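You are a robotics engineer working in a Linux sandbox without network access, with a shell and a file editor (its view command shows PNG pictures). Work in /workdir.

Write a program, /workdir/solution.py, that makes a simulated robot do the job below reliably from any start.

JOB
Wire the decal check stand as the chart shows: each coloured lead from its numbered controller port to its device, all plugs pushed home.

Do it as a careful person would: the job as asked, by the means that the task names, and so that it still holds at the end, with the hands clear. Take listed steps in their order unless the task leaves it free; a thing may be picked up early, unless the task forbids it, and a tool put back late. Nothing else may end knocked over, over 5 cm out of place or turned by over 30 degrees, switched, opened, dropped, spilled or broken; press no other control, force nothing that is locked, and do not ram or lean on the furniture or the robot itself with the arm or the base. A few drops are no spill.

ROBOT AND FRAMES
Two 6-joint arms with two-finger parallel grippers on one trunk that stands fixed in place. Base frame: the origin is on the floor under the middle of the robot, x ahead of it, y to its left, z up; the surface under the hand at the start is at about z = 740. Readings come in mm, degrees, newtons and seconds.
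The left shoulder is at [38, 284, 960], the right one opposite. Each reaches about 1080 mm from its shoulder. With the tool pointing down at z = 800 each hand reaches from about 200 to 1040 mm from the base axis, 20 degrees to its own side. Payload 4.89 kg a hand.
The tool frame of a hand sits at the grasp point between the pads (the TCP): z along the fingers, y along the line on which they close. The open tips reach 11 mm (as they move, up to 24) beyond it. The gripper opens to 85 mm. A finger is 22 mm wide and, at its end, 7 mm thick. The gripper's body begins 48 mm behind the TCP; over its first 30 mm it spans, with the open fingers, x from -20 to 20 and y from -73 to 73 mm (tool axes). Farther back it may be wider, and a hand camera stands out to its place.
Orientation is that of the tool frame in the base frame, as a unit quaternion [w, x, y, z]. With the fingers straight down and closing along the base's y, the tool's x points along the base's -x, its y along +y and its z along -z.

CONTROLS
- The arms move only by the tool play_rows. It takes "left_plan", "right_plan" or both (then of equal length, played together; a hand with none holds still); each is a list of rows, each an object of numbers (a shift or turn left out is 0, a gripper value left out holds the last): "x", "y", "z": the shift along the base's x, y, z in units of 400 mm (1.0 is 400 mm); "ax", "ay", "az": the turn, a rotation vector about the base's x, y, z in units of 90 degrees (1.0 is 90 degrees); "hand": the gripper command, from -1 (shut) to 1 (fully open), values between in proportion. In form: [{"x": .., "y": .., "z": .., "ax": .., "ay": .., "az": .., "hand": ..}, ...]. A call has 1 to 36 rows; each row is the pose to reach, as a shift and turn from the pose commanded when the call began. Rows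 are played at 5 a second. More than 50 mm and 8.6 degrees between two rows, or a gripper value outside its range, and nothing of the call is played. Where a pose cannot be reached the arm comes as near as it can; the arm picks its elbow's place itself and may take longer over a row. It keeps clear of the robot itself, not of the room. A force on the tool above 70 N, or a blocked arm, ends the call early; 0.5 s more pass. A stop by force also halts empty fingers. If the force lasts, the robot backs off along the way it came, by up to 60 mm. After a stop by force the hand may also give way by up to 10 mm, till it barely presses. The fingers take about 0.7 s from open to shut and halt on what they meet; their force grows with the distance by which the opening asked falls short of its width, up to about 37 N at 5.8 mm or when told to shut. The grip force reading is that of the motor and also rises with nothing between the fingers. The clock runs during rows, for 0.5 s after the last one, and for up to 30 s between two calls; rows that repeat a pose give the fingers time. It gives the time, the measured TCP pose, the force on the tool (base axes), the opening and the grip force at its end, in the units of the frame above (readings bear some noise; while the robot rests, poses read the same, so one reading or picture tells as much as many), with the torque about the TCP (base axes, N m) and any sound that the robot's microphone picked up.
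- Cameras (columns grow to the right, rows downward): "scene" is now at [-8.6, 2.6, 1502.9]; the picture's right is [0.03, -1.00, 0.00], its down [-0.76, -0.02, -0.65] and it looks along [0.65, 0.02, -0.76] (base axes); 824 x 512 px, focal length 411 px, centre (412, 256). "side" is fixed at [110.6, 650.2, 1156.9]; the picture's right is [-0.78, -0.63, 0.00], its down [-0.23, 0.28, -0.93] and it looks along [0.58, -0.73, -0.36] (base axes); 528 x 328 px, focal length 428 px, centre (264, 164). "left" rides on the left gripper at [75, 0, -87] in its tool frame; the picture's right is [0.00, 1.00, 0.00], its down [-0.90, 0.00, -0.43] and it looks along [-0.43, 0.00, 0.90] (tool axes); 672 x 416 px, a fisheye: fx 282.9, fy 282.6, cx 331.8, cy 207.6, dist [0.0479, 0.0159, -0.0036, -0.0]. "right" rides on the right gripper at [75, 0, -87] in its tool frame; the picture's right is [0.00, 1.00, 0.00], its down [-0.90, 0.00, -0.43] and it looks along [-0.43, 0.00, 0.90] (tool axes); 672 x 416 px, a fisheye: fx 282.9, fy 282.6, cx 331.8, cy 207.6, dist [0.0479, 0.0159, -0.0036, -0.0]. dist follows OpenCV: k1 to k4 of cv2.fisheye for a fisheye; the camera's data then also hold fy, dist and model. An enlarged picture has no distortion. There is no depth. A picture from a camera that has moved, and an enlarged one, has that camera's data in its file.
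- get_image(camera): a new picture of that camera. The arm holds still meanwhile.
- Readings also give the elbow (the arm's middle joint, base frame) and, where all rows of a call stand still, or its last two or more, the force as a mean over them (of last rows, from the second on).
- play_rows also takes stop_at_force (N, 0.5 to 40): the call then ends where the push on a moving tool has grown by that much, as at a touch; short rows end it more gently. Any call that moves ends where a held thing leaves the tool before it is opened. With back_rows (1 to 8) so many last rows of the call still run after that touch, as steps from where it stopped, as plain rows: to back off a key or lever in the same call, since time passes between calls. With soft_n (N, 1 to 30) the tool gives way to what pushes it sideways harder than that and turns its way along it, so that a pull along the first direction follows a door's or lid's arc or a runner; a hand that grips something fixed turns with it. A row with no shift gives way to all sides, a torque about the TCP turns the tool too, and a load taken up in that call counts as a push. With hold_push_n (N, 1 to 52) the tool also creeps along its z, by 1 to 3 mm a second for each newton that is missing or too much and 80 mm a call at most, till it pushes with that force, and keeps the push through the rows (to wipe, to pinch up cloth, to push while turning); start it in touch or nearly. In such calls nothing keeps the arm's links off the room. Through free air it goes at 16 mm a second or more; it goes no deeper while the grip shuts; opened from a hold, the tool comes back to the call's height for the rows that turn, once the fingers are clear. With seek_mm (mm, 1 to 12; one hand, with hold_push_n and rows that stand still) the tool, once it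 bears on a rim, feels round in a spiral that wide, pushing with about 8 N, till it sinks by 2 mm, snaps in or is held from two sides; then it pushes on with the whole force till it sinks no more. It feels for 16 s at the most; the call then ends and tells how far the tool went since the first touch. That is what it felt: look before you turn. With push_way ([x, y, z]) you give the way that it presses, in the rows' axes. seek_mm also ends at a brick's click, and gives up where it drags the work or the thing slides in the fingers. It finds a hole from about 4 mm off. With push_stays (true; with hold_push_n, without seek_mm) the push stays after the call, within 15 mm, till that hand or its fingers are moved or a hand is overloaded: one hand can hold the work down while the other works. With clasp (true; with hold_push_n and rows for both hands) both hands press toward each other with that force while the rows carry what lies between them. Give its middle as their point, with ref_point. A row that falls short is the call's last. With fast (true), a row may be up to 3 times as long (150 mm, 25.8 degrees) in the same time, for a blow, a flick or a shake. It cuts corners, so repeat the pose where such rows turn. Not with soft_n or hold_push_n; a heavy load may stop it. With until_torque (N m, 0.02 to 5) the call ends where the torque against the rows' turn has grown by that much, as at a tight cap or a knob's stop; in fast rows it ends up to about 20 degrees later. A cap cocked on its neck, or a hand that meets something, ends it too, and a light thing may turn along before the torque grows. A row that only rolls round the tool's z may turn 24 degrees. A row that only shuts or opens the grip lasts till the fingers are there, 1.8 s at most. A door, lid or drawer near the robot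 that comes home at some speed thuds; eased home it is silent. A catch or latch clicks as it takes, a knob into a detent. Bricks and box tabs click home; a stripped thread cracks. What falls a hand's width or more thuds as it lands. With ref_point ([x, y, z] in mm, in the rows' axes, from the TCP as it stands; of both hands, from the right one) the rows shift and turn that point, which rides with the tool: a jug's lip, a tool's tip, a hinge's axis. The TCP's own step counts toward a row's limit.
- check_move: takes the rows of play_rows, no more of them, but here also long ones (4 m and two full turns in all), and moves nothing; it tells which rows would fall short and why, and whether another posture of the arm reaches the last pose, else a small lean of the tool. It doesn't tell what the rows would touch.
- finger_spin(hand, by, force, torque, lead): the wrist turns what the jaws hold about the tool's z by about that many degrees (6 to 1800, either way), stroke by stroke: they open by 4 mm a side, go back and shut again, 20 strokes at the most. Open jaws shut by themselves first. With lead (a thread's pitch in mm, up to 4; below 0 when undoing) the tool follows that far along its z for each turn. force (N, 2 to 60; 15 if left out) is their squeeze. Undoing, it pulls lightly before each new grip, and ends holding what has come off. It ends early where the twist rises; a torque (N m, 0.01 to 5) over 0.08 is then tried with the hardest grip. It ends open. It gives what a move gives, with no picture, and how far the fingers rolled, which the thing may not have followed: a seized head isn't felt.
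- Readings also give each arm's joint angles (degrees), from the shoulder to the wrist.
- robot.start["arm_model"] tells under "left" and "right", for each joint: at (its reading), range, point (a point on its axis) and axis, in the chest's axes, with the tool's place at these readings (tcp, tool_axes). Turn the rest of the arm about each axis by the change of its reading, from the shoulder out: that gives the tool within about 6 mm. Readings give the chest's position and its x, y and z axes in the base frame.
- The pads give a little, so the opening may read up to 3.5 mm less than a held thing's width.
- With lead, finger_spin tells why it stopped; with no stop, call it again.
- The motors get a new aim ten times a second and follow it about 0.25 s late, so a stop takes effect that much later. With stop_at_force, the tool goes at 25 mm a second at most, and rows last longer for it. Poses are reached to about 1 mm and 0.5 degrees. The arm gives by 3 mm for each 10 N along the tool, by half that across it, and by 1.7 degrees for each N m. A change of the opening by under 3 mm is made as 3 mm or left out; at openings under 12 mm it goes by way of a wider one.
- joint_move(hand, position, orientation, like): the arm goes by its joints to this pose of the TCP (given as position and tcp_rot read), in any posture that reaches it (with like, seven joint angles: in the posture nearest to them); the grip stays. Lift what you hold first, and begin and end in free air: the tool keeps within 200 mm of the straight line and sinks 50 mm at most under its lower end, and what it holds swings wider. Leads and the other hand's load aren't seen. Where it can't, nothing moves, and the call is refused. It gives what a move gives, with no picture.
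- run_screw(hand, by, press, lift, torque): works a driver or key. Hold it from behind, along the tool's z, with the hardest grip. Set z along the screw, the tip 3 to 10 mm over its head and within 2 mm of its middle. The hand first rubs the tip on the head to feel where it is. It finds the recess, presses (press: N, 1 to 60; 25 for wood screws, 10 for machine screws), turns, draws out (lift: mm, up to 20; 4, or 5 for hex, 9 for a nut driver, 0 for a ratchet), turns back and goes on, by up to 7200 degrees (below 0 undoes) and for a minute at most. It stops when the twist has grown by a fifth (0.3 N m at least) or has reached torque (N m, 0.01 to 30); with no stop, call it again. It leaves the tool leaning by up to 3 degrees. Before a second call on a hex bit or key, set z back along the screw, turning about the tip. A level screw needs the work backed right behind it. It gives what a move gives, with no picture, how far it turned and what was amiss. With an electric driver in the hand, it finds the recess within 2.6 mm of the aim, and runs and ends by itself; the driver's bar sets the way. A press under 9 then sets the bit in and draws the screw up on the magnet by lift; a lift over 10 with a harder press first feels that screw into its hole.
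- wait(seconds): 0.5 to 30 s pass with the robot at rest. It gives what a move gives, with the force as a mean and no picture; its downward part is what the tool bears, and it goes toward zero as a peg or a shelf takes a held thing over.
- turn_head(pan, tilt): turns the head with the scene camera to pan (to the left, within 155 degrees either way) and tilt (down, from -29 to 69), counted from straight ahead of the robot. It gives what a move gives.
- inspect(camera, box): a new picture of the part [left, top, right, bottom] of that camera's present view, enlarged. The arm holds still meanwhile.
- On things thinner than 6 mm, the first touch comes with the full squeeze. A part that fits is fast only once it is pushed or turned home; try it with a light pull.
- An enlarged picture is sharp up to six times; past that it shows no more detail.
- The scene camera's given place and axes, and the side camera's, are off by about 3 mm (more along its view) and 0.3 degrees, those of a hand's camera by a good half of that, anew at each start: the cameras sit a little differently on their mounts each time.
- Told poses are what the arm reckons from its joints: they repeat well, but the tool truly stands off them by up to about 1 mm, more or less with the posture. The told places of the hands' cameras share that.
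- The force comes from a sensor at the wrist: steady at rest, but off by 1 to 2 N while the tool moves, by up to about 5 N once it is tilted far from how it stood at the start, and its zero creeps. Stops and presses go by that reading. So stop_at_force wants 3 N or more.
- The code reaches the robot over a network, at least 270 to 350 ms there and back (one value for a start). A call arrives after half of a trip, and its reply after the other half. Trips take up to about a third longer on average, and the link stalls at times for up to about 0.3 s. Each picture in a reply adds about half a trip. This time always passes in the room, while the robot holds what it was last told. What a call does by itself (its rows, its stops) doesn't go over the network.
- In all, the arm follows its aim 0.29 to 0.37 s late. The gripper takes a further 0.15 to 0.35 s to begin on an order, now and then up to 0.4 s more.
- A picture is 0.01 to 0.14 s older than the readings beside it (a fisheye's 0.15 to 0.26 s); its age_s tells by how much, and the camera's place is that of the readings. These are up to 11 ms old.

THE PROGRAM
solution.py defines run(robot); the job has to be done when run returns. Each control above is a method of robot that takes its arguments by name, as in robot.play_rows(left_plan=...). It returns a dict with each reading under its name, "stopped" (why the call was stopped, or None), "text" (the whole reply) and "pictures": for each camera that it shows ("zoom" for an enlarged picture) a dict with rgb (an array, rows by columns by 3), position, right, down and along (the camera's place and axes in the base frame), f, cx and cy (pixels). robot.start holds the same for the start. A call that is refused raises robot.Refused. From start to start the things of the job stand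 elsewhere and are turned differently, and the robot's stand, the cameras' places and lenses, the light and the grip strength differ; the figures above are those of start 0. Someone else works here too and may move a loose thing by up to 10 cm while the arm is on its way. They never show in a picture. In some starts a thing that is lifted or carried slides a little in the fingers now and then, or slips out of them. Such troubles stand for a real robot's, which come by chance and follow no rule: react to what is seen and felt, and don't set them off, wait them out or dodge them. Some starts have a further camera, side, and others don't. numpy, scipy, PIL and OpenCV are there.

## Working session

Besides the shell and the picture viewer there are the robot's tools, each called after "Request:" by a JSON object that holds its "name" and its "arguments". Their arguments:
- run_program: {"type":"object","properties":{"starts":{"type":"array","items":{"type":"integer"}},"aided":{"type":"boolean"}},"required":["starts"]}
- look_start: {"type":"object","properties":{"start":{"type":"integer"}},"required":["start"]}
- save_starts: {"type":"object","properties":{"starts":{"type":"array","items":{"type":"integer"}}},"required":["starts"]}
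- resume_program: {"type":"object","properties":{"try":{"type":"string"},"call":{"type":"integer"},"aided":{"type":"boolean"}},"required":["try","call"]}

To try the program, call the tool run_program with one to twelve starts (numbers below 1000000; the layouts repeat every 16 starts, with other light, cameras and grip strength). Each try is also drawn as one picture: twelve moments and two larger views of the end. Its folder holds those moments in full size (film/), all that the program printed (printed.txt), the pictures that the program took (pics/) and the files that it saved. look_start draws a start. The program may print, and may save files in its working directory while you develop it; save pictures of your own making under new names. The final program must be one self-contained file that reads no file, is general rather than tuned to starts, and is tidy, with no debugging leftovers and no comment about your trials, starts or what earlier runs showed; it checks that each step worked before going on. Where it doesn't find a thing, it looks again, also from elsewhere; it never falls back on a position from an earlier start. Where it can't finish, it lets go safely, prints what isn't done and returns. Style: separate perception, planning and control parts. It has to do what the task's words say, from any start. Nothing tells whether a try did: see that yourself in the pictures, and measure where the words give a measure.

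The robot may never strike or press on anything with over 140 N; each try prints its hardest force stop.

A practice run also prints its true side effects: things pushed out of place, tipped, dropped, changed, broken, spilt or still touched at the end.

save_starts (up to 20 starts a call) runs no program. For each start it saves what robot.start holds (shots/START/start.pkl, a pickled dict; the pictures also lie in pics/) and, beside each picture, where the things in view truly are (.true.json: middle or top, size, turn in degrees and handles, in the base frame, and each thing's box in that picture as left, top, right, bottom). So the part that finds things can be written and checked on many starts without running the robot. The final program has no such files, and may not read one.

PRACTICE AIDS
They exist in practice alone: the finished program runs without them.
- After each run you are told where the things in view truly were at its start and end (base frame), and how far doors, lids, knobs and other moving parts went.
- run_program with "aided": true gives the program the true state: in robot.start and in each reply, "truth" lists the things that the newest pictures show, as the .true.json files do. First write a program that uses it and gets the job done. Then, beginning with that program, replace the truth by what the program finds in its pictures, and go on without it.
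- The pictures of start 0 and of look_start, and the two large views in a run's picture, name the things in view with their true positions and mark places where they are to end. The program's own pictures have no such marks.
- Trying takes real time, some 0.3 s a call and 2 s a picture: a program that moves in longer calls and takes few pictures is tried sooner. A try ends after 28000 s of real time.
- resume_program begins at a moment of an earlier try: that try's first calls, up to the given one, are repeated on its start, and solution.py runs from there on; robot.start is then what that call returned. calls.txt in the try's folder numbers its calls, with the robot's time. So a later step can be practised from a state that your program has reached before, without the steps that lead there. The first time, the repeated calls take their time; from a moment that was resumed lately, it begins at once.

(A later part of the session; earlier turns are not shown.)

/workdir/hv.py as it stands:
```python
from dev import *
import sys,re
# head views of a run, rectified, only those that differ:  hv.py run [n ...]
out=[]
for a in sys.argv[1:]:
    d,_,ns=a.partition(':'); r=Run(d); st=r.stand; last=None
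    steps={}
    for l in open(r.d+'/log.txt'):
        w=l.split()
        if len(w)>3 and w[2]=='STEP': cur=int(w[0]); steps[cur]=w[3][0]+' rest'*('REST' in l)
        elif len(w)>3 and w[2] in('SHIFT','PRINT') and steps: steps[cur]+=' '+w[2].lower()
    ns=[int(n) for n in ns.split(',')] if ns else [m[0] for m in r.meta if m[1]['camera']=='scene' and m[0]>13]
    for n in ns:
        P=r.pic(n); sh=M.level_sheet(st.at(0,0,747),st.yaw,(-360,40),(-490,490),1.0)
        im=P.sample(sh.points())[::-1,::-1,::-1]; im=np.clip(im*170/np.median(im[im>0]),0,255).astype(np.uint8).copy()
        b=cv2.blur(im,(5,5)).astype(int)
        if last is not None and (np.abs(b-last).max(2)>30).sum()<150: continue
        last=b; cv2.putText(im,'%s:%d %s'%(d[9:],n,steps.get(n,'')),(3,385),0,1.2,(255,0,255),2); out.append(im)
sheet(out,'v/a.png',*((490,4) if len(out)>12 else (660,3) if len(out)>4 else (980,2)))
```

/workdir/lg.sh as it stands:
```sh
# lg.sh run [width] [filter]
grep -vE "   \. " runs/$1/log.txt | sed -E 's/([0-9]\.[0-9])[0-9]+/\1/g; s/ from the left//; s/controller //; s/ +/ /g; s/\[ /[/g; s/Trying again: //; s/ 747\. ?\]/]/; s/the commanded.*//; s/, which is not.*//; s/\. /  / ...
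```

View /workdir/v/a.png

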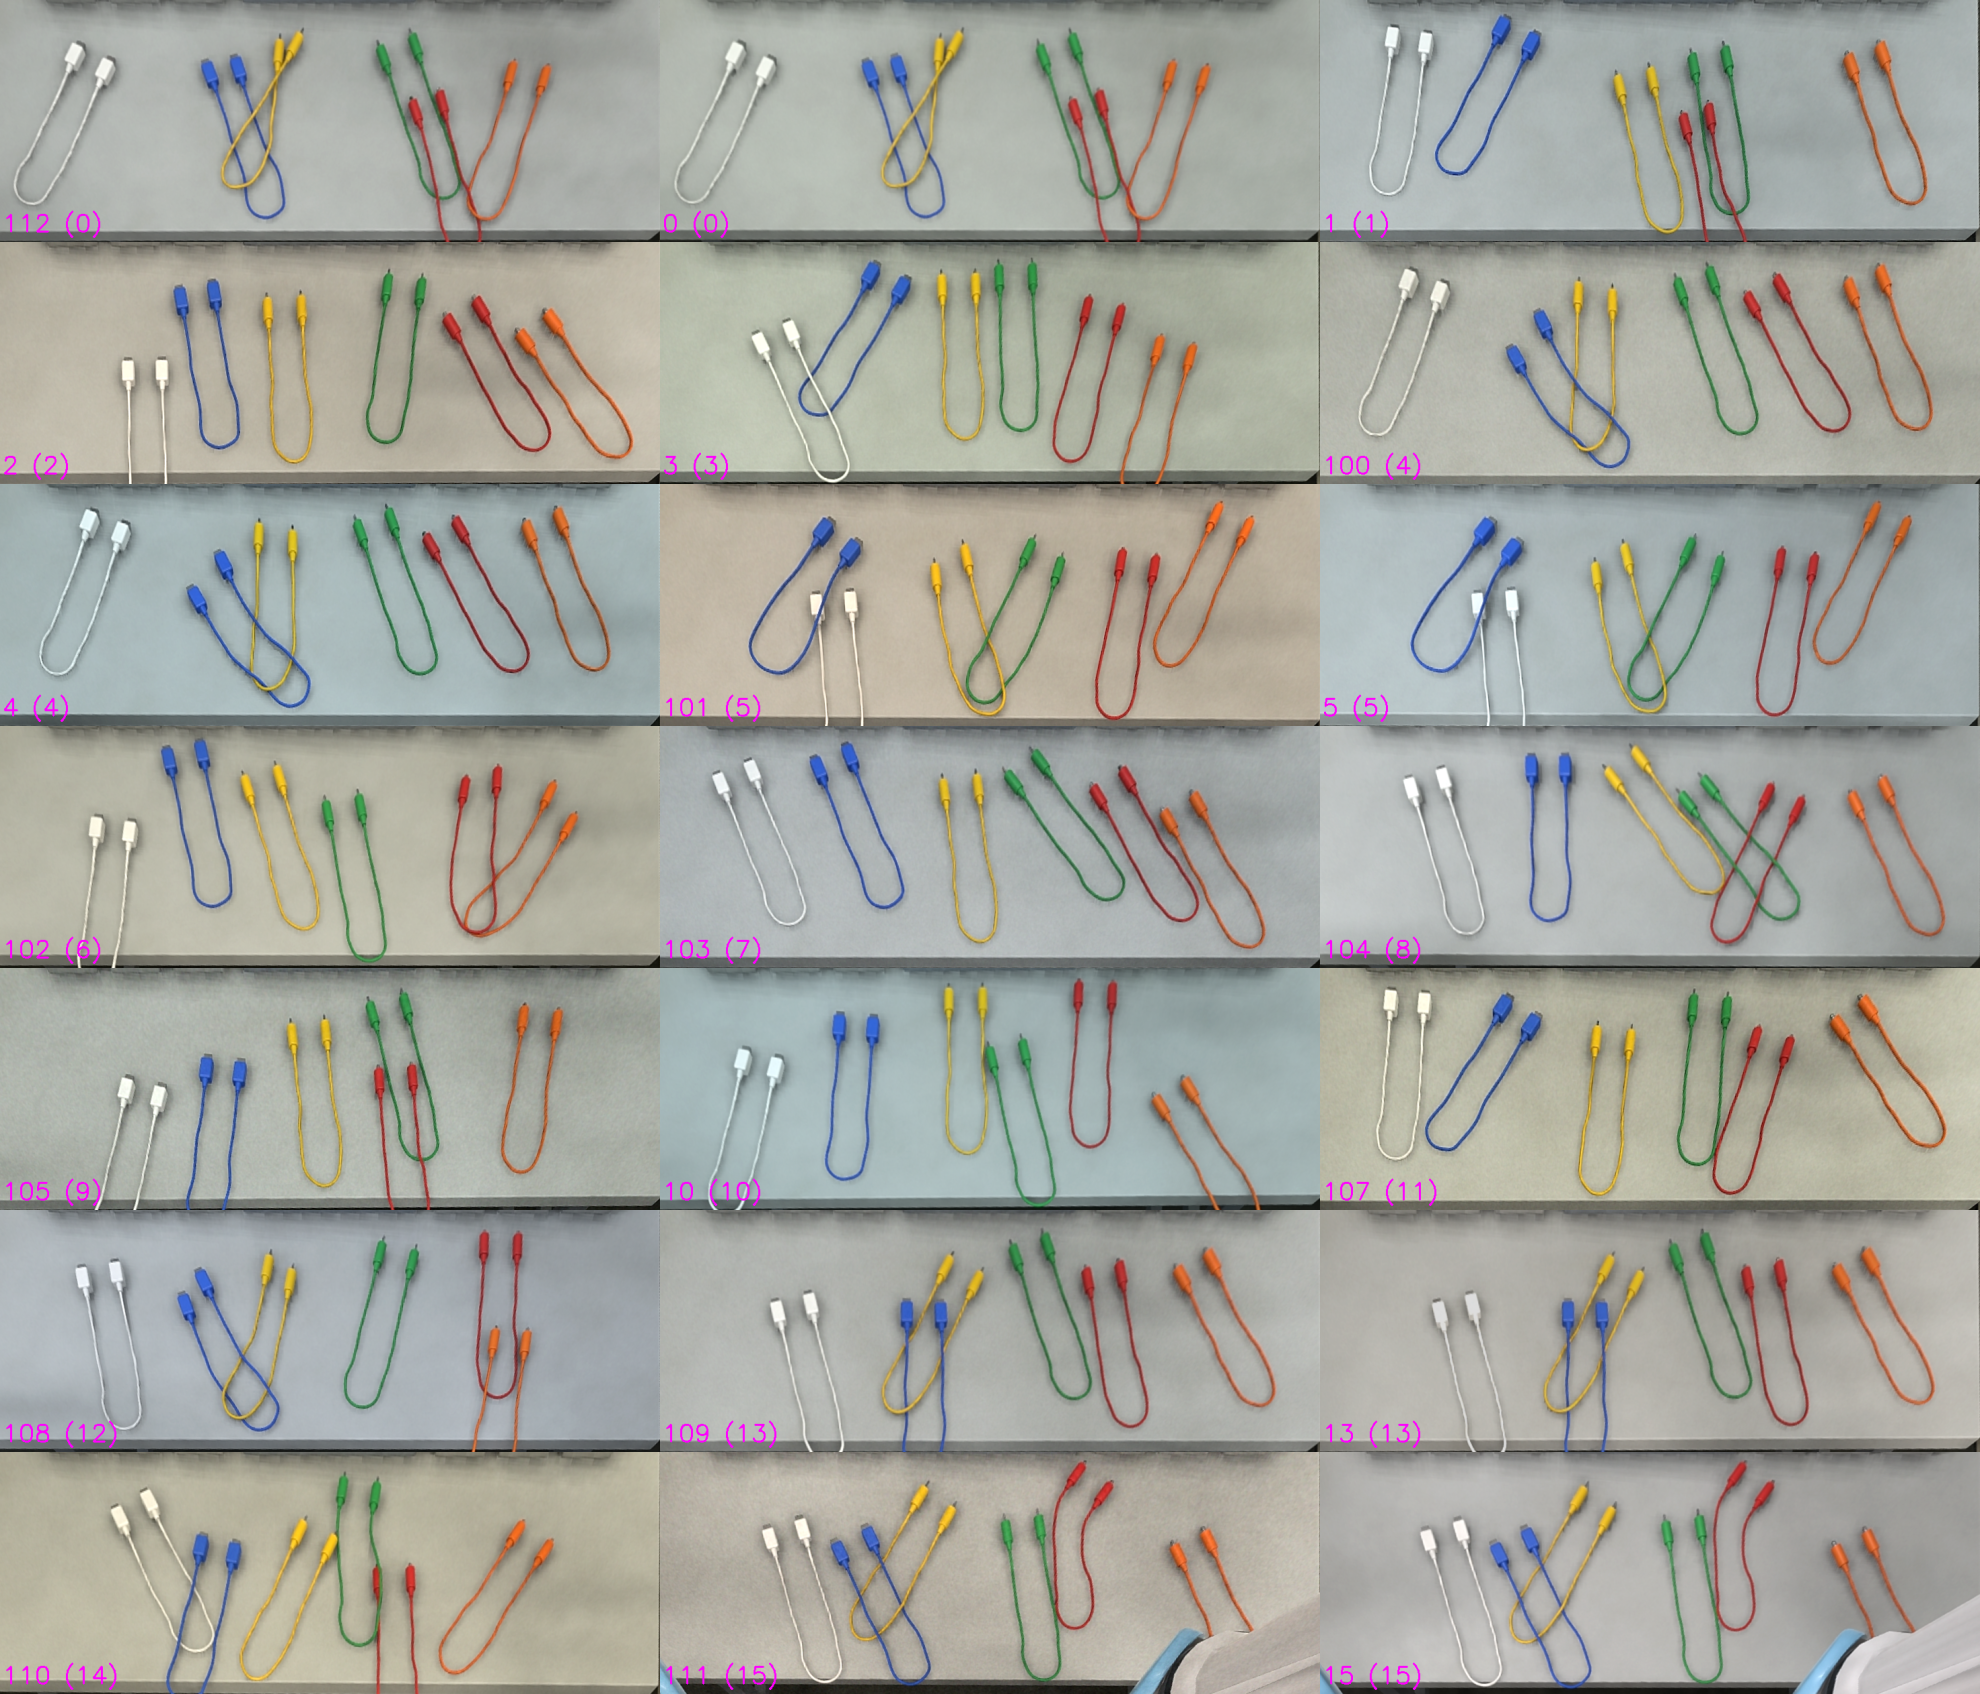

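Request:
{"name": "run_program", "arguments": {"starts": [21,37,53,69,29,45,28,20,16,25,31,17], "aided": false}}

```text
start 21: the program ran to its end; ended at 1111 s after 349 calls; force stops 0; side effects: none; picture: runs/013_start21/film.png
truly, at the start (base frame, mm): yellow lead middle [635.0, -47.0, 744.0]; yellow plug middle [747.0, 8.0, 747.0], turned -83.0 degrees; yellow plug middle [775.0, -37.0, 747.0], turned -76.0 degrees; white lead middle [573.0, 148.0, 742.0]; white plug middle [699.0, 184.0, 747.0], turned -85.0 degrees; white plug middle [704.0, 134.0, 747.0], turned -85.0 degrees; blue lead middle [688.0, 221.0, 746.0]; blue plug middle [811.0, 176.0, 747.0], turned -127.0 degrees; blue plug middle [781.0, 136.0, 747.0], turned -127.0 degrees; orange lead middle [709.0, -371.0, 743.0]; orange plug middle [836.0, -403.0, 747.0], turned -115.0 degrees; orange plug middle [815.0, -448.0, 747.0], turned -115.0 degrees; green lead middle [653.0, -97.0, 744.0]; green plug middle [785.0, -128.0, 747.0], turned -115.0 degrees; green plug middle [759.0, -172.0, 747.0], turned -106.0 degrees; red lead middle [636.0, -268.0, 743.0]
truly, at the end (base frame, mm): yellow lead middle [832.0, 114.0, 772.0]; yellow plug middle [871.0, 313.0, 770.0], turned -85.0 degrees; yellow plug middle [871.0, 29.0, 770.0], turned -88.0 degrees; white lead middle [760.0, 82.0, 756.0]; white plug middle [869.0, 219.0, 770.0], turned -88.0 degrees; white plug middle [869.0, -50.0, 770.0], turned -90.0 degrees; blue lead middle [745.0, 53.0, 752.0]; blue plug middle [869.0, 125.0, 770.0], turned -90.0 degrees; blue plug middle [869.0, -10.0, 770.0], turned -90.0 degrees; orange lead middle [776.0, -173.0, 764.0]; orange plug middle [869.0, -90.0, 771.0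], turned -90.0 degrees; orange plug middle [869.0, -265.0, 770.0], turned -91.0 degrees; green lead middle [829.0, -169.0, 769.0]; green plug middle [871.0, -128.0, 770.0], turned -97.0 degrees; green plug middle [871.0, -358.0, 770.0], turned -95.0 degrees; red lead middle [765.0, -312.0, 752.0]
Trying again: stopped in row 22 (left hand): the force on the tool changed by as much as was asked; the commanded pose now lies on the row's line, as far along as the tool got.
Trying again: stopped in row 21 (left hand): the force on the tool changed by as much as was asked; the commanded pose now lies on the row's line, as far along as the tool got.
Trying again: stopped in row 21 (left hand): the force on the tool changed by as much as was asked; the commanded pose now lies on the row's line, as far along as the tool got.
Trying again: the fingers stopped at 0.0 mm, which is not what they were to take.
All leads are plugged in.

start 37: the program ran to its end; ended at 1063 s after 324 calls; force stops 0; side effects: none; picture: runs/013_start37/film.png
truly, at the start (base frame, mm): yellow lead middle [635.0, -47.0, 744.0]; yellow plug middle [747.0, 8.0, 747.0], turned -83.0 degrees; yellow plug middle [775.0, -37.0, 747.0], turned -76.0 degrees; white lead middle [573.0, 148.0, 742.0]; white plug middle [699.0, 184.0, 747.0], turned -85.0 degrees; white plug middle [704.0, 134.0, 747.0], turned -85.0 degrees; blue lead middle [688.0, 221.0, 746.0]; blue plug middle [811.0, 176.0, 747.0], turned -127.0 degrees; blue plug middle [781.0, 136.0, 747.0], turned -127.0 degrees; orange lead middle [709.0, -371.0, 743.0]; orange plug middle [836.0, -403.0, 747.0], turned -115.0 degrees; orange plug middle [815.0, -448.0, 747.0], turned -115.0 degrees; green lead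 middle [653.0, -97.0, 744.0]; green plug middle [785.0, -128.0, 747.0], turned -115.0 degrees; green plug middle [759.0, -172.0, 747.0], turned -106.0 degrees; red lead middle [636.0, -268.0, 743.0]
truly, at the end (base frame, mm): yellow lead middle [836.0, 113.0, 773.0]; yellow plug middle [871.0, 313.0, 770.0], turned -84.0 degrees; yellow plug middle [871.0, 29.0, 770.0], turned -88.0 degrees; white lead middle [760.0, 82.0, 757.0]; white plug middle [869.0, 219.0, 770.0], turned -87.0 degrees; white plug middle [869.0, -50.0, 769.0], turned -90.0 degrees; blue lead middle [745.0, 51.0, 752.0]; blue plug middle [869.0, 125.0, 770.0], turned -90.0 degrees; blue plug middle [869.0, -10.0, 770.0], turned -90.0 degrees; orange lead middle [747.0, -177.0, 756.0]; orange plug middle [869.0, -90.0, 771.0], turned -89.0 degrees; orange plug middle [869.0, -265.0, 770.0], turned -90.0 degrees; green lead middle [835.0, -169.0, 769.0]; green plug middle [871.0, -128.0, 770.0], turned -95.0 degrees; green plug middle [871.0, -359.0, 770.0], turned -95.0 degrees; red lead middle [765.0, -311.0, 753.0]
Trying again: stopped in row 22 (left hand): the force on the tool changed by as much as was asked; the commanded pose now lies on the row's line, as far along as the tool got.
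Trying again: stopped in row 22 (left hand): the force on the tool changed by as much as was asked; the commanded pose now lies on the row's line, as far along as the tool got.
Trying again: stopped in row 21 (left hand): the force on the tool changed by as much as was asked; the commanded pose now lies on the row's line, as far along as the tool got.
All leads are plugged in.

start 53: the program ran to its end; ended at 2454 s after 801 calls; force stops 0; side effects: none; picture: runs/013_start53/film.png
truly, at the start (base frame, mm): yellow lead middle [635.0, -47.0, 744.0]; yellow plug middle [747.0, 8.0, 747.0], turned -83.0 degrees; yellow plug middle [775.0, -37.0, 747.0], turned -76.0 degrees; white lead middle [573.0, 148.0, 742.0]; white plug middle [699.0, 184.0, 747.0], turned -85.0 degrees; white plug middle [704.0, 134.0, 747.0], turned -85.0 degrees; blue lead middle [688.0, 221.0, 746.0]; blue plug middle [811.0, 176.0, 747.0], turned -127.0 degrees; blue plug middle [781.0, 136.0, 747.0], turned -127.0 degrees; orange lead middle [709.0, -371.0, 743.0]; orange plug middle [836.0, -403.0, 747.0], turned -115.0 degrees; orange plug middle [815.0, -448.0, 747.0], turned -115.0 degrees; green lead middle [653.0, -97.0, 744.0]; green plug middle [785.0, -128.0, 747.0], turned -115.0 degrees; green plug middle [759.0, -172.0, 747.0], turned -106.0 degrees; red lead middle [636.0, -268.0, 743.0]
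truly, at the end (base frame, mm): yellow lead middle [829.0, 113.0, 771.0]; yellow plug middle [871.0, 312.0, 770.0], turned -84.0 degrees; yellow plug middle [871.0, 29.0, 770.0], turned -87.0 degrees; white lead middle [811.0, 121.0, 767.0]; white plug middle [868.0, 219.0, 768.0], turned -88.0 degrees; white plug middle [868.0, -50.0, 769.0], turned -90.0 degrees; blue lead middle [757.0, 116.0, 758.0]; blue plug middle [780.0, 117.0, 749.0], turned 29.0 degrees; blue plug middle [869.0, -10.0, 769.0], turned -90.0 degrees; orange lead middle [747.0, -178.0, 757.0]; orange plug middle [869.0, -90.0, 771.0], turned -90.0 degrees; orange plug middle [869.0, -265.0, 770.0], turned -91.0 degrees; green lead middle [829.0, -170.0, 768.0]; green plug middle [871.0, -128.0, 770.0], turned -96.0 degrees; green plug middle [871.0, -359.0, 770.0], turned -94.0 degrees; red lead middle [765.0, -312.0, 753.0]
Trying again: stopped in row 18 (left hand): the force on the tool changed by as much as was asked; the commanded pose now lies on the row's line, as far along as the tool got.
Trying again: stopped in row 19 (left hand): the force on the tool changed by as much as was asked; the commanded pose now lies on the row's line, as far along as the tool got.
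Trying again: stopped in row 17 (left hand): the force on the tool changed by as much as was asked; the commanded pose now lies on the row's line, as far along as the tool got.
Trying again: something lies in the fingers' way.
Trying again: something lies in the fingers' way.
Trying again: the fingers stopped at 14.1 mm, which is not what they were to take.
Trying again: the fingers stopped at 14.1 mm, which is not what they were to take.
Trying again: the fingers stopped at 14.1 mm, which is not what they were to take.
Trying again: the fingers stopped at 14.1 mm, which is not what they were to take.
Trying again: the fingers stopped at 14.1 mm, which is not what they were to take.
Trying again: the fingers stopped at 14.1 mm, which is not what they were to take.
Trying again: the fingers stopped at 14.1 mm, which is not what they were to take.
Trying again: the fingers stopped at 14.1 mm, which is not what they were to take.
Trying again: the fingers stopped at 14.1 mm, which is not what they were to take.
Trying again: the fingers stopped at 14.1 mm, which is not what they were to take.
Trying again: the fingers stopped at 14.1 mm, which is not what they were to take.
Trying again: the fingers stopped at 14.1 mm, which is not what they were to take.
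Trying again: the fingers stopped at 14.1 mm, which is not what they were to take.
Trying again: the fingers stopped at 14.1 mm, which is not what they were to take.
Trying again: the fingers stopped at 14.1 mm, which is not what they were to take.
Trying again: something lies in the fingers' way.
Trying again: the fingers stopped at 14.1 mm, which is not what they were to take.
Trying again: the fingers stopped at 14.1 mm, which is not what they were to take.
Trying again: the fingers stopped at 14.1 mm, which is not what they were to take.
Trying again: the fingers stopped at 14.1 mm, which is not what they were to take.
Trying again: the fingers stopped at 14.1 mm, which is not what they were to take.
Trying again: the fingers stopped at 14.1 mm, which is not what they were to take.
Not done: blue at device 3 from the left.

start 69: the program ran to its end; ended at 1248 s after 382 calls; force stops 0; side effects: none; picture: runs/013_start69/film.png
truly, at the start (base frame, mm): yellow lead middle [635.0, -47.0, 744.0]; yellow plug middle [747.0, 8.0, 747.0], turned -83.0 degrees; yellow plug middle [775.0, -37.0, 747.0], turned -76.0 degrees; white lead middle [573.0, 148.0, 742.0]; white plug middle [699.0, 184.0, 747.0], turned -85.0 degrees; white plug middle [704.0, 134.0, 747.0], turned -85.0 degrees; blue lead middle [688.0, 221.0, 746.0]; blue plug middle [811.0, 176.0, 747.0], turned -127.0 degrees; blue plug middle [781.0, 136.0, 747.0], turned -127.0 degrees; orange lead middle [709.0, -371.0, 743.0]; orange plug middle [836.0, -403.0, 747.0], turned -115.0 degrees; orange plug middle [815.0, -448.0, 747.0], turned -115.0 degrees; green lead middle [653.0, -97.0, 744.0]; green plug middle [785.0, -128.0, 747.0], turned -115.0 degrees;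 green plug middle [759.0, -172.0, 747.0], turned -106.0 degrees; red lead middle [636.0, -268.0, 743.0]
truly, at the end (base frame, mm): yellow lead middle [832.0, 114.0, 772.0]; yellow plug middle [871.0, 313.0, 770.0], turned -86.0 degrees; yellow plug middle [871.0, 29.0, 770.0], turned -88.0 degrees; white lead middle [761.0, 83.0, 755.0]; white plug middle [869.0, 219.0, 770.0], turned -89.0 degrees; white plug middle [869.0, -50.0, 770.0], turned -90.0 degrees; blue lead middle [759.0, 78.0, 759.0]; blue plug middle [869.0, 125.0, 770.0], turned -90.0 degrees; blue plug middle [869.0, -10.0, 769.0], turned -90.0 degrees; orange lead middle [747.0, -176.0, 757.0]; orange plug middle [869.0, -90.0, 771.0], turned -90.0 degrees; orange plug middle [869.0, -265.0, 770.0], turned -90.0 degrees; green lead middle [829.0, -169.0, 768.0]; green plug middle [871.0, -128.0, 770.0], turned -96.0 degrees; green plug middle [869.0, -359.0, 770.0], turned -93.0 degrees; red lead middle [765.0, -311.0, 752.0]
Trying again: stopped in row 3 (right hand): the force on the tool changed by as much as was asked; the commanded pose now lies on the row's line, as far along as the tool got.
Trying again: stopped in row 20 (left hand): the force on the tool changed by as much as was asked; the commanded pose now lies on the row's line, as far along as the tool got.
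Trying again: stopped in row 20 (left hand): the force on the tool changed by as much as was asked; the commanded pose now lies on the row's line, as far along as the tool got.
Trying again: stopped in row 20 (left hand): the force on the tool changed by as much as was asked; the commanded pose now lies on the row's line, as far along as the tool got.
All leads are plugged in.

start 29: the program ran to its end; ended at 853 s after 284 calls; force stops 0; side effects: none; picture: runs/013_start29/film.png
truly, at the start (base frame, mm): yellow lead middle [620.0, -68.0, 743.0]; yellow plug middle [748.0, -104.0, 747.0], turned -117.0 degrees; yellow plug middle [725.0, -149.0, 747.0], turned -117.0 degrees; white lead middle [558.0, 89.0, 743.0]; white plug middle [677.0, 143.0, 747.0], turned -76.0 degrees; white plug middle [689.0, 95.0, 747.0], turned -76.0 degrees; blue lead middle [548.0, -73.0, 743.0]; blue plug middle [677.0, -47.0, 747.0], turned -90.0 degrees; blue plug middle [676.0, -97.0, 747.0], turned -87.0 degrees; orange lead middle [631.0, -540.0, 743.0]; orange plug middle [732.0, -456.0, 747.0], turned -62.0 degrees; orange plug middle [756.0, -501.0, 747.0], turned -62.0 degrees; green lead middle [649.0, -275.0, 743.0]; green plug middle [765.0, -209.0, 747.0], turned -71.0 degrees; green plug middle [781.0, -256.0, 747.0], turned -71.0 degrees; red lead middle [606.0, -366.0, 743.0]
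truly, at the end (base frame, mm): yellow lead middle [719.0, 63.0, 757.0]; yellow plug middle [821.0, 215.0, 770.0], turned -89.0 degrees; yellow plug middle [821.0, -70.0, 770.0], turned -90.0 degrees; white lead middle [715.0, -5.0, 753.0]; white plug middle [819.0, 119.0, 770.0], turned -88.0 degrees; white plug middle [819.0, -149.0, 770.0], turned -93.0 degrees; blue lead middle [718.0, 2.0, 754.0]; blue plug middle [819.0, 26.0, 770.0], turned -92.0 degrees; blue plug middle [819.0, -110.0, 770.0], turned -91.0 degrees; orange lead middle [697.0, -277.0, 754.0]; orange plug middle [819.0, -190.0, 770.0], turned -90.0 degrees; orange plug middle [819.0, -365.0, 770.0], turned -90.0 degrees; green lead middle [704.0, -345.0, 754.0]; green plug middle [821.0, -230.0, 770.0], turned -90.0 degrees; green plug middle [821.0, -460.0, 770.0], turned -90.0 degrees; red lead middle [715.0, -412.0, 753.0]
All leads are plugged in.

start 45: the program ran to its end; ended at 886 s after 288 calls; force stops 0; side effects: none; picture: runs/013_start45/film.png
truly, at the start (base frame, mm): yellow lead middle [620.0, -68.0, 743.0]; yellow plug middle [748.0, -105.0, 747.0], turned -117.0 degrees; yellow plug middle [725.0, -149.0, 747.0], turned -117.0 degrees; white lead middle [558.0, 89.0, 743.0]; white plug middle [677.0, 143.0, 747.0], turned -76.0 degrees; white plug middle [689.0, 95.0, 747.0], turned -76.0 degrees; blue lead middle [548.0, -73.0, 743.0]; blue plug middle [677.0, -47.0, 747.0], turned -90.0 degrees; blue plug middle [676.0, -97.0, 747.0], turned -87.0 degrees; orange lead middle [631.0, -540.0, 743.0]; orange plug middle [732.0, -456.0, 747.0], turned -62.0 degrees; orange plug middle [756.0, -501.0, 747.0], turned -62.0 degrees; green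 lead middle [649.0, -275.0, 743.0]; green plug middle [765.0, -209.0, 747.0], turned -71.0 degrees; green plug middle [781.0, -256.0, 747.0], turned -71.0 degrees; red lead middle [606.0, -366.0, 743.0]
truly, at the end (base frame, mm): yellow lead middle [720.0, 66.0, 753.0]; yellow plug middle [821.0, 214.0, 770.0], turned -89.0 degrees; yellow plug middle [821.0, -70.0, 770.0], turned -90.0 degrees; white lead middle [723.0, 0.0, 759.0]; white plug middle [819.0, 119.0, 770.0], turned -88.0 degrees; white plug middle [819.0, -149.0, 770.0], turned -92.0 degrees; blue lead middle [723.0, 18.0, 753.0]; blue plug middle [819.0, 25.0, 770.0], turned -92.0 degrees; blue plug middle [818.0, -108.0, 770.0], turned -95.0 degrees; orange lead middle [695.0, -277.0, 755.0]; orange plug middle [819.0, -191.0, 770.0], turned -89.0 degrees; orange plug middle [816.0, -365.0, 771.0], turned -91.0 degrees; green lead middle [704.0, -345.0, 754.0]; green plug middle [821.0, -230.0, 770.0], turned -90.0 degrees; green plug middle [821.0, -460.0, 770.0], turned -90.0 degrees; red lead middle [715.0, -411.0, 754.0]
All leads are plugged in.

start 28: the program ran to its end; ended at 949 s after 331 calls; force stops 0; side effects: none; picture: runs/013_start28/film.png
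truly, at the start (base frame, mm): yellow lead middle [562.0, 140.0, 744.0]; yellow plug middle [698.0, 122.0, 747.0], turned -101.0 degrees; yellow plug middle [678.0, 89.0, 747.0], turned -100.0 degrees; white lead middle [554.0, 349.0, 743.0]; white plug middle [677.0, 395.0, 747.0], turned -81.0 degrees; white plug middle [685.0, 346.0, 747.0], turned -81.0 degrees; blue lead middle [542.0, 170.0, 744.0]; blue plug middle [637.0, 243.0, 747.0], turned -71.0 degrees; blue plug middle [674.0, 216.0, 747.0], turned -64.0 degrees; orange lead middle [458.0, -221.0, 740.0]; orange plug middle [587.0, -215.0, 747.0], turned -99.0 degrees; orange plug middle [584.0, -263.0, 747.0], turned -98.0 degrees; green lead middle [586.0, -37.0, 743.0]; green plug middle [719.0, -45.0, 747.0], turned -104.0 degrees; green plug middle [707.0, -94.0, 747.0], turned -104.0 degrees; red lead middle [601.0, -222.0, 743.0]
truly, at the end (base frame, mm): yellow lead middle [680.0, 271.0, 754.0]; yellow plug middle [772.0, 415.0, 770.0], turned -90.0 degrees; yellow plug middle [771.0, 130.0, 770.0], turned -90.0 degrees; white lead middle [660.0, 188.0, 757.0]; white plug middle [769.0, 319.0, 769.0], turned -88.0 degrees; white plug middle [769.0, 50.0, 770.0], turned -91.0 degrees; blue lead middle [646.0, 174.0, 754.0]; blue plug middle [769.0, 225.0, 770.0], turned -90.0 degrees; blue plug middle [769.0, 90.0, 770.0], turned -90.0 degrees; orange lead middle [675.0, -105.0, 759.0]; orange plug middle [769.0, -165.0, 770.0], turned -90.0 degrees; orange plug middle [769.0, 9.0, 770.0], turned -88.0 degrees; green lead middle [658.0, -130.0, 756.0]; green plug middle [771.0, -30.0, 770.0], turned -90.0 degrees; green plug middle [771.0, -260.0, 770.0], turned -91.0 degrees; red lead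 middle [661.0, -206.0, 756.0]
Trying again: stopped in row 5 (right hand): the force on the tool changed by as much as was asked; the commanded pose now lies on the row's line, as far along as the tool got.
All leads are plugged in.

start 20: the program ran to its end; ended at 2445 s after 842 calls; force stops 1, the hardest at 70 N; side effects: none; picture: runs/013_start20/film.png
truly, at the start (base frame, mm): yellow lead middle [670.0, 65.0, 744.0]; yellow plug middle [806.0, 86.0, 747.0], turned -92.0 degrees; yellow plug middle [796.0, 35.0, 747.0], turned -90.0 degrees; white lead middle [694.0, 361.0, 743.0]; white plug middle [823.0, 338.0, 747.0], turned -111.0 degrees; white plug middle [805.0, 291.0, 747.0], turned -111.0 degrees; blue lead middle [633.0, 82.0, 745.0]; blue plug middle [710.0, 176.0, 747.0], turned -60.0 degrees; blue plug middle [762.0, 137.0, 747.0], turned -64.0 degrees; orange lead middle [699.0, -390.0, 743.0]; orange plug middle [809.0, -319.0, 747.0], turned -68.0 degrees; orange plug middle [828.0, -366.0, 747.0], turned -68.0 degrees; green lead middle [697.0, -133.0, 743.0]; green plug middle [812.0, -66.0, 747.0], turned -70.0 degrees; green plug middle [829.0, -113.0, 747.0], turned -70.0 degrees; red lead middle [692.0, -258.0, 743.0]
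truly, at the end (base frame, mm): yellow lead middle [807.0, 205.0, 764.0]; yellow plug middle [871.0, 365.0, 770.0], turned -90.0 degrees; yellow plug middle [871.0, 80.0, 770.0], turned -90.0 degrees; white lead middle [827.0, 190.0, 763.0]; white plug middle [866.0, 268.0, 771.0], turned -85.0 degrees; white plug middle [845.0, 42.0, 748.0], turned -121.0 degrees; blue lead middle [786.0, 120.0, 758.0]; blue plug middle [869.0, 175.0, 770.0], turned -90.0 degrees; blue plug middle [866.0, 41.0, 769.0], turned -93.0 degrees; orange lead middle [747.0, -128.0, 755.0]; orange plug middle [869.0, -40.0, 770.0], turned -89.0 degrees; orange plug middle [869.0, -215.0, 771.0], turned -90.0 degrees; green lead middle [754.0, -195.0, 754.0]; green plug middle [871.0, -80.0, 770.0], turned -90.0 degrees; green plug middle [871.0, -310.0, 770.0], turned -90.0 degrees; red lead middle [765.0, -261.0, 752.0]
Trying again: stopped in row 4 (left hand): the force on the tool changed by as much as was asked; the commanded pose now lies on the row's line, as far along as the tool got.
Trying again: something lies in the fingers' way.
Trying again: something lies in the fingers' way.
Trying again: stopped in row 1 (left hand): the force on the tool passed its limit at 70 N (the readings are from after the stop); the commanded pose is now the measured one.
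Trying again: something lies in the fingers' way.
Trying again: something lies in the fingers' way.
Trying again: something lies in the fingers' way.
Trying again: the white plug is not where it was.
Trying again: the white plug is not where it was.
Trying again: something lies in the fingers' way.
Trying again: something lies in the fingers' way.
Trying again: the white plug is not where it was.
Trying again: something lies in the fingers' way.
Trying again: something lies in the fingers' way.
Trying again: the white plug is not where it was.
Trying again: the white plug is not where it was.
Trying again: the white plug is not where it was.
Trying again: the fingers stopped at 2.9 mm, which is not what they were to take.
Trying again: the fingers stopped at 2.9 mm, which is not what they were to take.
Trying again: the fingers stopped at 22.8 mm, which is not what they were to take.
Trying again: something lies in the fingers' way.
Trying again: something lies in the fingers' way.
Trying again: the white plug is not where it was.
Trying again: the white plug is not where it was.
Trying again: the white plug is not where it was.
Trying again: the white plug is not where it was.
Trying again: the white plug is not where it was.
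Not done: white at controller port 3.

start 16: the program ran to its end; ended at 1026 s after 340 calls; force stops 0; side effects: none; picture: runs/013_start16/film.png
truly, at the start (base frame, mm): yellow lead middle [592.0, 38.0, 747.0]; yellow plug middle [706.0, 6.0, 748.0], turned 84.0 degrees; yellow plug middle [718.0, -19.0, 747.0], turned 62.0 degrees; white lead middle [573.0, 343.0, 743.0]; white plug middle [699.0, 309.0, 747.0], turned -116.0 degrees; white plug middle [677.0, 264.0, 747.0], turned -116.0 degrees; blue lead middle [554.0, 45.0, 743.0]; blue plug middle [672.0, 107.0, 747.0], turned -70.0 degrees; blue plug middle [679.0, 65.0, 747.0], turned -72.0 degrees; orange lead middle [546.0, -325.0, 744.0]; orange plug middle [672.0, -339.0, 747.0], turned -105.0 degrees; orange plug middle [665.0, -388.0, 747.0], turned -107.0 degrees; green lead middle [584.0, -217.0, 743.0]; green plug middle [700.0, -150.0, 747.0], turned -70.0 degrees; green plug middle [716.0, -197.0, 747.0], turned -71.0 degrees; red lead middle [499.0, -252.0, 744.0]
truly, at the end (base frame, mm): yellow lead middle [665.0, 171.0, 754.0]; yellow plug middle [771.0, 315.0, 770.0], turned -89.0 degrees; yellow plug middle [771.0, 30.0, 770.0], turned -90.0 degrees; white lead middle [660.0, 85.0, 756.0]; white plug middle [769.0, 220.0, 770.0], turned -90.0 degrees; white plug middle [769.0, -50.0, 770.0], turned -91.0 degrees; blue lead middle [645.0, 60.0, 751.0]; blue plug middle [769.0, 125.0, 770.0], turned -90.0 degrees; blue plug middle [769.0, -10.0, 770.0], turned -91.0 degrees; orange lead middle [647.0, -177.0, 755.0]; orange plug middle [769.0, -90.0, 771.0], turned -90.0 degrees; orange plug middle [769.0, -265.0, 771.0], turned -90.0 degrees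; green lead middle [694.0, -258.0, 762.0]; green plug middle [771.0, -131.0, 770.0], turned -89.0 degrees; green plug middle [771.0, -360.0, 770.0], turned -91.0 degrees; red lead middle [666.0, -317.0, 753.0]
Trying again: the fingers stopped at 21.6 mm, which is not what they were to take.
Trying again: the fingers stopped at 21.3 mm, which is not what they were to take.
All leads are plugged in.

start 25: the program ran to its end; ended at 791 s after 283 calls; force stops 0; side effects: none; picture: runs/013_start25/film.png
truly, at the start (base frame, mm): yellow lead middle [555.0, -3.0, 743.0]; yellow plug middle [683.0, 36.0, 747.0], turned -84.0 degrees; yellow plug middle [688.0, -14.0, 747.0], turned -84.0 degrees; white lead middle [472.0, 291.0, 742.0]; white plug middle [602.0, 284.0, 747.0], turned -104.0 degrees; white plug middle [590.0, 236.0, 747.0], turned -104.0 degrees; blue lead middle [502.0, 157.0, 743.0]; blue plug middle [632.0, 164.0, 747.0], turned -98.0 degrees; blue plug middle [626.0, 115.0, 747.0], turned -98.0 degrees; orange lead middle [574.0, -315.0, 743.0]; orange plug middle [705.0, -307.0, 747.0], turned -98.0 degrees; orange plug middle [698.0, -357.0, 747.0], turned -98.0 degrees; green lead middle [594.0, -141.0, 743.0]; green plug middle [716.0, -84.0, 747.0], turned -74.0 degrees; green plug middle [727.0, -134.0, 747.0], turned -75.0 degrees; red lead middle [488.0, -132.0, 743.0]
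truly, at the end (base frame, mm): yellow lead middle [665.0, 222.0, 755.0]; yellow plug middle [772.0, 365.0, 770.0], turned -90.0 degrees; yellow plug middle [771.0, 80.0, 770.0], turned -90.0 degrees; white lead middle [661.0, 134.0, 755.0]; white plug middle [769.0, 270.0, 770.0], turned -89.0 degrees; white plug middle [769.0, 0.0, 770.0], turned -91.0 degrees; blue lead middle [644.0, 112.0, 753.0]; blue plug middle [769.0, 175.0, 770.0], turned -90.0 degrees; blue plug middle [769.0, 40.0, 770.0], turned -90.0 degrees; orange lead middle [647.0, -129.0, 754.0]; orange plug middle [769.0, -40.0, 770.0], turned -89.0 degrees; orange plug middle [769.0, -215.0, 770.0], turned -90.0 degrees; green lead middle [654.0, -195.0, 752.0]; green plug middle [771.0, -80.0, 770.0], turned -90.0 degrees; green plug middle [771.0, -310.0, 770.0], turned -90.0 degrees; red lead middle [665.0, -261.0, 756.0]
All leads are plugged in.

start 31: the program ran to its end; ended at 784 s after 273 calls; force stops 0; side effects: none; picture: runs/013_start31/film.png
truly, at the start (base frame, mm): yellow lead middle [388.0, 28.0, 743.0]; yellow plug middle [516.0, -16.0, 747.0], turned -120.0 degrees; yellow plug middle [486.0, -58.0, 747.0], turned -118.0 degrees; white lead middle [333.0, 145.0, 743.0]; white plug middle [449.0, 206.0, 747.0], turned -73.0 degrees; white plug middle [463.0, 158.0, 747.0], turned -73.0 degrees; blue lead middle [325.0, 24.0, 744.0]; blue plug middle [430.0, 102.0, 747.0], turned -65.0 degrees; blue plug middle [452.0, 57.0, 747.0], turned -65.0 degrees; orange lead middle [324.0, -480.0, 743.0]; orange plug middle [429.0, -403.0, 747.0], turned -65.0 degrees; orange plug middle [451.0, -448.0, 747.0], turned -65.0 degrees; green lead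 middle [339.0, -192.0, 743.0]; green plug middle [465.0, -146.0, 747.0], turned -81.0 degrees; green plug middle [473.0, -195.0, 747.0], turned -81.0 degrees; red lead middle [416.0, -244.0, 743.0]
truly, at the end (base frame, mm): yellow lead middle [489.0, 118.0, 769.0]; yellow plug middle [572.0, 265.0, 770.0], turned -90.0 degrees; yellow plug middle [571.0, -20.0, 770.0], turned 90.0 degrees; white lead middle [463.0, 41.0, 754.0]; white plug middle [569.0, 170.0, 770.0], turned -90.0 degrees; white plug middle [569.0, -100.0, 770.0], turned -91.0 degrees; blue lead middle [472.0, 47.0, 763.0]; blue plug middle [569.0, 75.0, 770.0], turned -90.0 degrees; blue plug middle [569.0, -60.0, 770.0], turned -91.0 degrees; orange lead middle [447.0, -227.0, 754.0]; orange plug middle [569.0, -140.0, 770.0], turned -90.0 degrees; orange plug middle [569.0, -315.0, 770.0], turned -90.0 degrees; green lead middle [454.0, -295.0, 754.0]; green plug middle [571.0, -180.0, 770.0], turned -90.0 degrees; green plug middle [571.0, -410.0, 770.0], turned -90.0 degrees; red lead middle [467.0, -369.0, 754.0]
All leads are plugged in.

start 17: the program ran to its end; ended at 773 s after 262 calls; force stops 0; side effects: none; picture: runs/013_start17/film.png
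truly, at the start (base frame, mm): yellow lead middle [631.0, -179.0, 743.0]; yellow plug middle [752.0, -125.0, 747.0], turned -77.0 degrees; yellow plug middle [764.0, -174.0, 747.0], turned -77.0 degrees; white lead middle [691.0, 211.0, 743.0]; white plug middle [823.0, 215.0, 747.0], turned -99.0 degrees; white plug middle [814.0, 165.0, 747.0], turned -99.0 degrees; blue lead middle [713.0, 91.0, 743.0]; blue plug middle [838.0, 53.0, 747.0], turned -118.0 degrees; blue plug middle [815.0, 9.0, 747.0], turned -118.0 degrees; orange lead middle [670.0, -539.0, 743.0]; orange plug middle [783.0, -472.0, 747.0], turned -70.0 degrees; orange plug middle [800.0, -520.0, 747.0], turned -70.0 degrees; green lead middle [661.0, -283.0, 743.0]; green plug middle [785.0, -236.0, 747.0], turned -80.0 degrees; green plug middle [796.0, -285.0, 747.0], turned -77.0 degrees; red lead middle [576.0, -271.0, 743.0]
truly, at the end (base frame, mm): yellow lead middle [765.0, 72.0, 755.0]; yellow plug middle [872.0, 215.0, 770.0], turned -90.0 degrees; yellow plug middle [871.0, -70.0, 770.0], turned -90.0 degrees; white lead middle [761.0, -17.0, 755.0]; white plug middle [869.0, 120.0, 770.0], turned -90.0 degrees; white plug middle [869.0, -150.0, 770.0], turned -91.0 degrees; blue lead middle [745.0, -32.0, 751.0]; blue plug middle [868.0, 25.0, 769.0], turned -91.0 degrees; blue plug middle [869.0, -110.0, 770.0], turned -90.0 degrees; orange lead middle [747.0, -279.0, 754.0]; orange plug middle [869.0, -190.0, 770.0], turned -90.0 degrees; orange plug middle [869.0, -365.0, 770.0], turned -90.0 degrees; green lead middle [754.0, -345.0, 752.0]; green plug middle [871.0, -230.0, 770.0], turned -90.0 degrees; green plug middle [871.0, -460.0, 770.0], turned -90.0 degrees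; red lead middle [765.0, -412.0, 756.0]
All leads are plugged in.
```

```bash
cd /workdir && grep -E "check|orange dev" runs/013_start45/log.txt | cut -c1-110; bash lg.sh 013_start45 250 "orange dev"; grep -E "check" runs/013_start69/log.txt | cut -c1-110;  bash lg.sh 013_start20 260 | head -30; python3 hv.py 013_start20:$(grep STEP runs/013_start20/log.txt | head -24 | tail -18| cut -d' ' -f1 | paste -sd,)
```

```text
15 t24 STEP orange device 4 from the left [ 757.7 -503.5  747. ] 27 0.8 REST [  -0.1 -104.     0. ] -8.4
247 t798 STEP orange device 4 from the left [ 727.1 -546.5  747. ] -57 0.8
264 t848 check red device 6 from the left 0.83 -1.0
266 t851 check green device 5 from the left 0.68 -0.5
268 t853 check orange device 4 from the left 0.9 1.5
270 t856 check red controller port 6 0.86 -1.0
272 t858 check green controller port 5 0.8 -1.0
274 t860 check orange controller port 4 0.85 -1.0
276 t862 check white controller port 3 0.73 -1.0
278 t864 check blue controller port 2 0.53 -1.0
280 t866 check yellow controller port 1 0.9 -1.5
283 t876 check blue device 3 from the left 0.74 -0.5
285 t878 check white device 2 from the left 0.76 -0.0
287 t881 check yellow device 1 from the left 0.84 -0.0
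rgbwyo 15 orange device 4 [757.7 -503.5] 27 0.8 REST [-0.1 -104 0 ] -8.4|17 close 0 0.8|grasp True 0.0|width 14.0|
o 247 orange device 4 [727.1 -546.5] -57 0.8|249 close 0 0.8|grasp True 0.1|width 13.7|h 0.2 -2.0|h 0.1 4.0|push False -0.8 -8|caught [-4 0.2 6.4]|check red device 6 0.8 -1.0|check green device 5 0.6 -0.5|check orange device 4 0.9 1.5|check red port 

200 t625 check blue device 3 from the left 0.0 10.0
357 t1210 check red device 6 from the left 0.84 -0.5
359 t1213 check green device 5 from the left 0.49 1.0
361 t1215 check orange device 4 from the left 0.9 -0.5
363 t1218 check red controller port 6 0.91 -1.0
365 t1219 check green controller port 5 0.43 -1.0
367 t1221 check orange controller port 4 0.94 -1.5
369 t1223 check white controller port 3 0.69 -1.0
371 t1225 check blue controller port 2 0.81 -1.0
375 t1237 check yellow controller port 1 0.65 -0.5
377 t1239 check blue device 3 from the left 0.77 0.0
379 t1241 check white device 2 from the left 0.73 0.5
381 t1244 check yellow device 1 from the left 0.52 0.5
 stand [884.8 -20.1 770.5] 0.0|
rgbowy 15 orange device 4 [831.9 -366.7] 21 0.8 REST [-23.9 -88 0 ] -9.9|17 close 0 0.8|grasp True 0.0|width 14.1|
rgbowy 26 orange port 4 [812 -320.3] 21 0.8 REST [-39.9 -104 0 ] -5.5|28 close 0 0.8|grasp True 0.0|width 13.7|
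rgbowy 37 green port 5 [811.8 -66.5] 18 0.5 REST [-8 32 0.] -4.4|39 close 3 0.7|grasp True 0.0|width 14.1|
rgbowy 48 green device 5 [829.8 -113.7] 18 0.5 REST [-40 32 0.] -4.8|50 close 3 0.7|grasp True 0.0|width 14.1|
rgbowy 59 red port 6 [792.6 -172.7] 30 0.7|61 close 0 0.8|grasp True 0.0|width 13.7|h 0.2 2.0|h 0.2 -1.0|push True 2.1 -4|
rgbowy 73 red device 6 [832.8 -220.7] -9 0.8|75 close 0 0.8|grasp True 0.0|width 14.1|h 0.1 2.0|h 0.1 0.0|push True 1.6 -4|
gbowy 87 green device 5 [790.6 -82.8] 24 0.5|89 close 0 0.7|grasp True 0.0|width 14.1|h 0.1 0.0|h 0.1 0.0|push True 2.1 -4|
gbowy 101 green port 5 [797.7 -43.7] 48 0.5|103 close 3 0.7|grasp True 0.0|width 14.1|h 0.1 2.0|h 0.1 -1.0|push True 2.6 -3|
bowy 115 yellow port 1 [794.7 35.8] 0 0.8 REST [-39.9 -56 0 ] -11.4|117 close 0 0.9|grasp True 0.0|width 13.7|
bowy 126 yellow device 1 [804.7 86.8] 0 0.8 REST [-71.9 -64.1 0 ] -5.2|128 close -3 0.8|grasp True 0.0|width 13.7|
bowy 137 blue port 2 [747.8 131.3] 24 0.7|139 close 3 0.8|grasp True 0.0|width 18.1|h 0.2 -1.0|h 0.2 1.0|push True 0.8 -5|
bowy 151 blue device 3 [722.3 193.2] 36 0.7|153 close 0 0.8|grasp True 0.0|width 18.1|h 0.2 1.0|h 0.1 0.0|push True 1.3 -4|
owy 165 orange port 4 [776.2 -426.8] 12 0.7|167 close 3 0.8|grasp True 0.0|width 13.7|h 0.1 2.0|h 0.1 0.0|push True 2.6 -4|
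owy 179 orange device 4 [779.2 -390.8] -66 0.7|181 close 0 0.8|grasp True 0.8|width 14.1|h 0.2 3.0|h 0.2 0.0|push True 1.9 -5|
wy 193 white port 3 [806.6 292.7] -21 0.4|195 close 0 0.7|grasp True 0.0|width 18.1|h 0.2 1.0|h 0.2 0.0|push True 0.8 -4|
wy 207 white device 2 [824.3 322.5] 60 0.4|209 close 0 0.7|grasp True 0.0|width 18.1|h 0.1 -0.0|h 0.2 1.0|push True 0.7 -6|
y 221 yellow device 1 [744.4 18.3] -45 0.4|223 close -3 0.6|grasp False 5.6|SHIFT nudge 43 [-32.1 35.7 0 ] 0.0 2.2|width 0.0|slid [0 0 0.] 0.0|
y 233 yellow device 1 [723.9 56.5] -48 0.4|235 close -6 0.6|grasp False 4.7|SHIFT nudge 43 [-28.2 38.8 0 ] 0.0 2.4|width 0.0|slid [0 0 0.] 0.0|
y 243 yellow port 1 [711.2 38.1] -60 0.7|245 close 0 0.9|grasp True 0.0|width 14.1|h 0.2 -0.0|h 0.2 -0.0|push True 1.2 -3|
y 257 yellow device 1 [798.7 15.7] -72 0.4|259 close -3 0.6|grasp True 0.4|width 14.1|265 PRINT stopped in row 4 (left hand): the force on the tool changed by as much as was asked;|
y 269 yellow device 1 [800.4 16.6] -72 0.4|271 close -3 0.6|grasp True 0.7|width 14.1|h 0.2 1.0|h 0.2 1.0|push True 1.5 -5|check red device 6 0.7 -0.0|check green device 5 0.6 -0.5|check orange device 4 0.9 -1.0|check red port 6 0.8 -1.0|check green port 5 0.8
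w 309 white port 3 [838.2 240.8] -126 0.2|311 close [27.6 23.1 0 ] 126 0.6|313 close 6 0.3|grasp False 7.7|SHIFT 5 -44 [-71.9 54.2 0 ] 6.5 10.9|down [-1 0.7 -9.8]|315 PRINT something lies in the fingers' way.|
w 319 white port 3 [843.5 226.8] -87 0.2|321 close 15 0.6|grasp False 7.3|SHIFT 0 -20 [-55.4 70.9 0 ] 7.6 12.3|width 18.1|slid [-42.1 52.4 0.1] 18.1|
w 330 white port 3 [832.5 234.8] -87 0.2|332 close 15 0.5|grasp True 0.0|width 18.1|h 0.1 -8.0|h 0.1 -0.0|push True 3.8 -2|check red device 6 0.7 -0.0|check green device 5 0.6 -0.5|check orange device 4 0.8 -1.0|check red port 6 0.8 -1.5|check green port 5 0.8
w 370 white device 2 [814 34.9] -159 0.5|372 close [48.8 -44 0 ] 150 0.5|374 close [12.6 9.4 0 ] -3 0.2|376 close 0 0.3|grasp False 6.5|SHIFT 9 -58 [-78.7 -43.6 0 ] 2.6 5.4|width 3.2|slid [-76.3 -41.1 1 ] 3.2|
w 385 white device 2 [783.7 41.8] 180 0.7|387 close 6 0.2|grasp True 0.8|width 18.4|h 0.0 8.0|h 0.0 -0.0|push False -0.8 -10|check red device 6 0.7 -0.0|check green device 5 0.6 -0.5|check orange device 4 0.9 -1.0|check red port 6 0.8 -1.5|check green port 5 0
w 433 white port 3 [847 14.5] -42 0.4|435 close 3 0.5|grasp False 7.1|SHIFT 3 -37 [-63.9 28.6 0 ] 4.6 6.4|down [0.1 0.7 -7.5]|439 PRINT something lies in the fingers' way.|
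w 443 white device 2 [862.7 274.8] 30 0.4|445 close 6 0.4|grasp False 6.5|SHIFT 0 -20 [-73.1 32.5 0 ] 0.8 4.6|width 14.4|slid [0 0 0.] 14.4|
w 453 white device 2 [808.2 292.6] 39 0.2|455 close 15 0.5|grasp True 0.9|width 17.7|460 PRINT stopped in row 1 (left hand): the force on the tool passed its limit at 70 N (the readings are from after the stop);|
```

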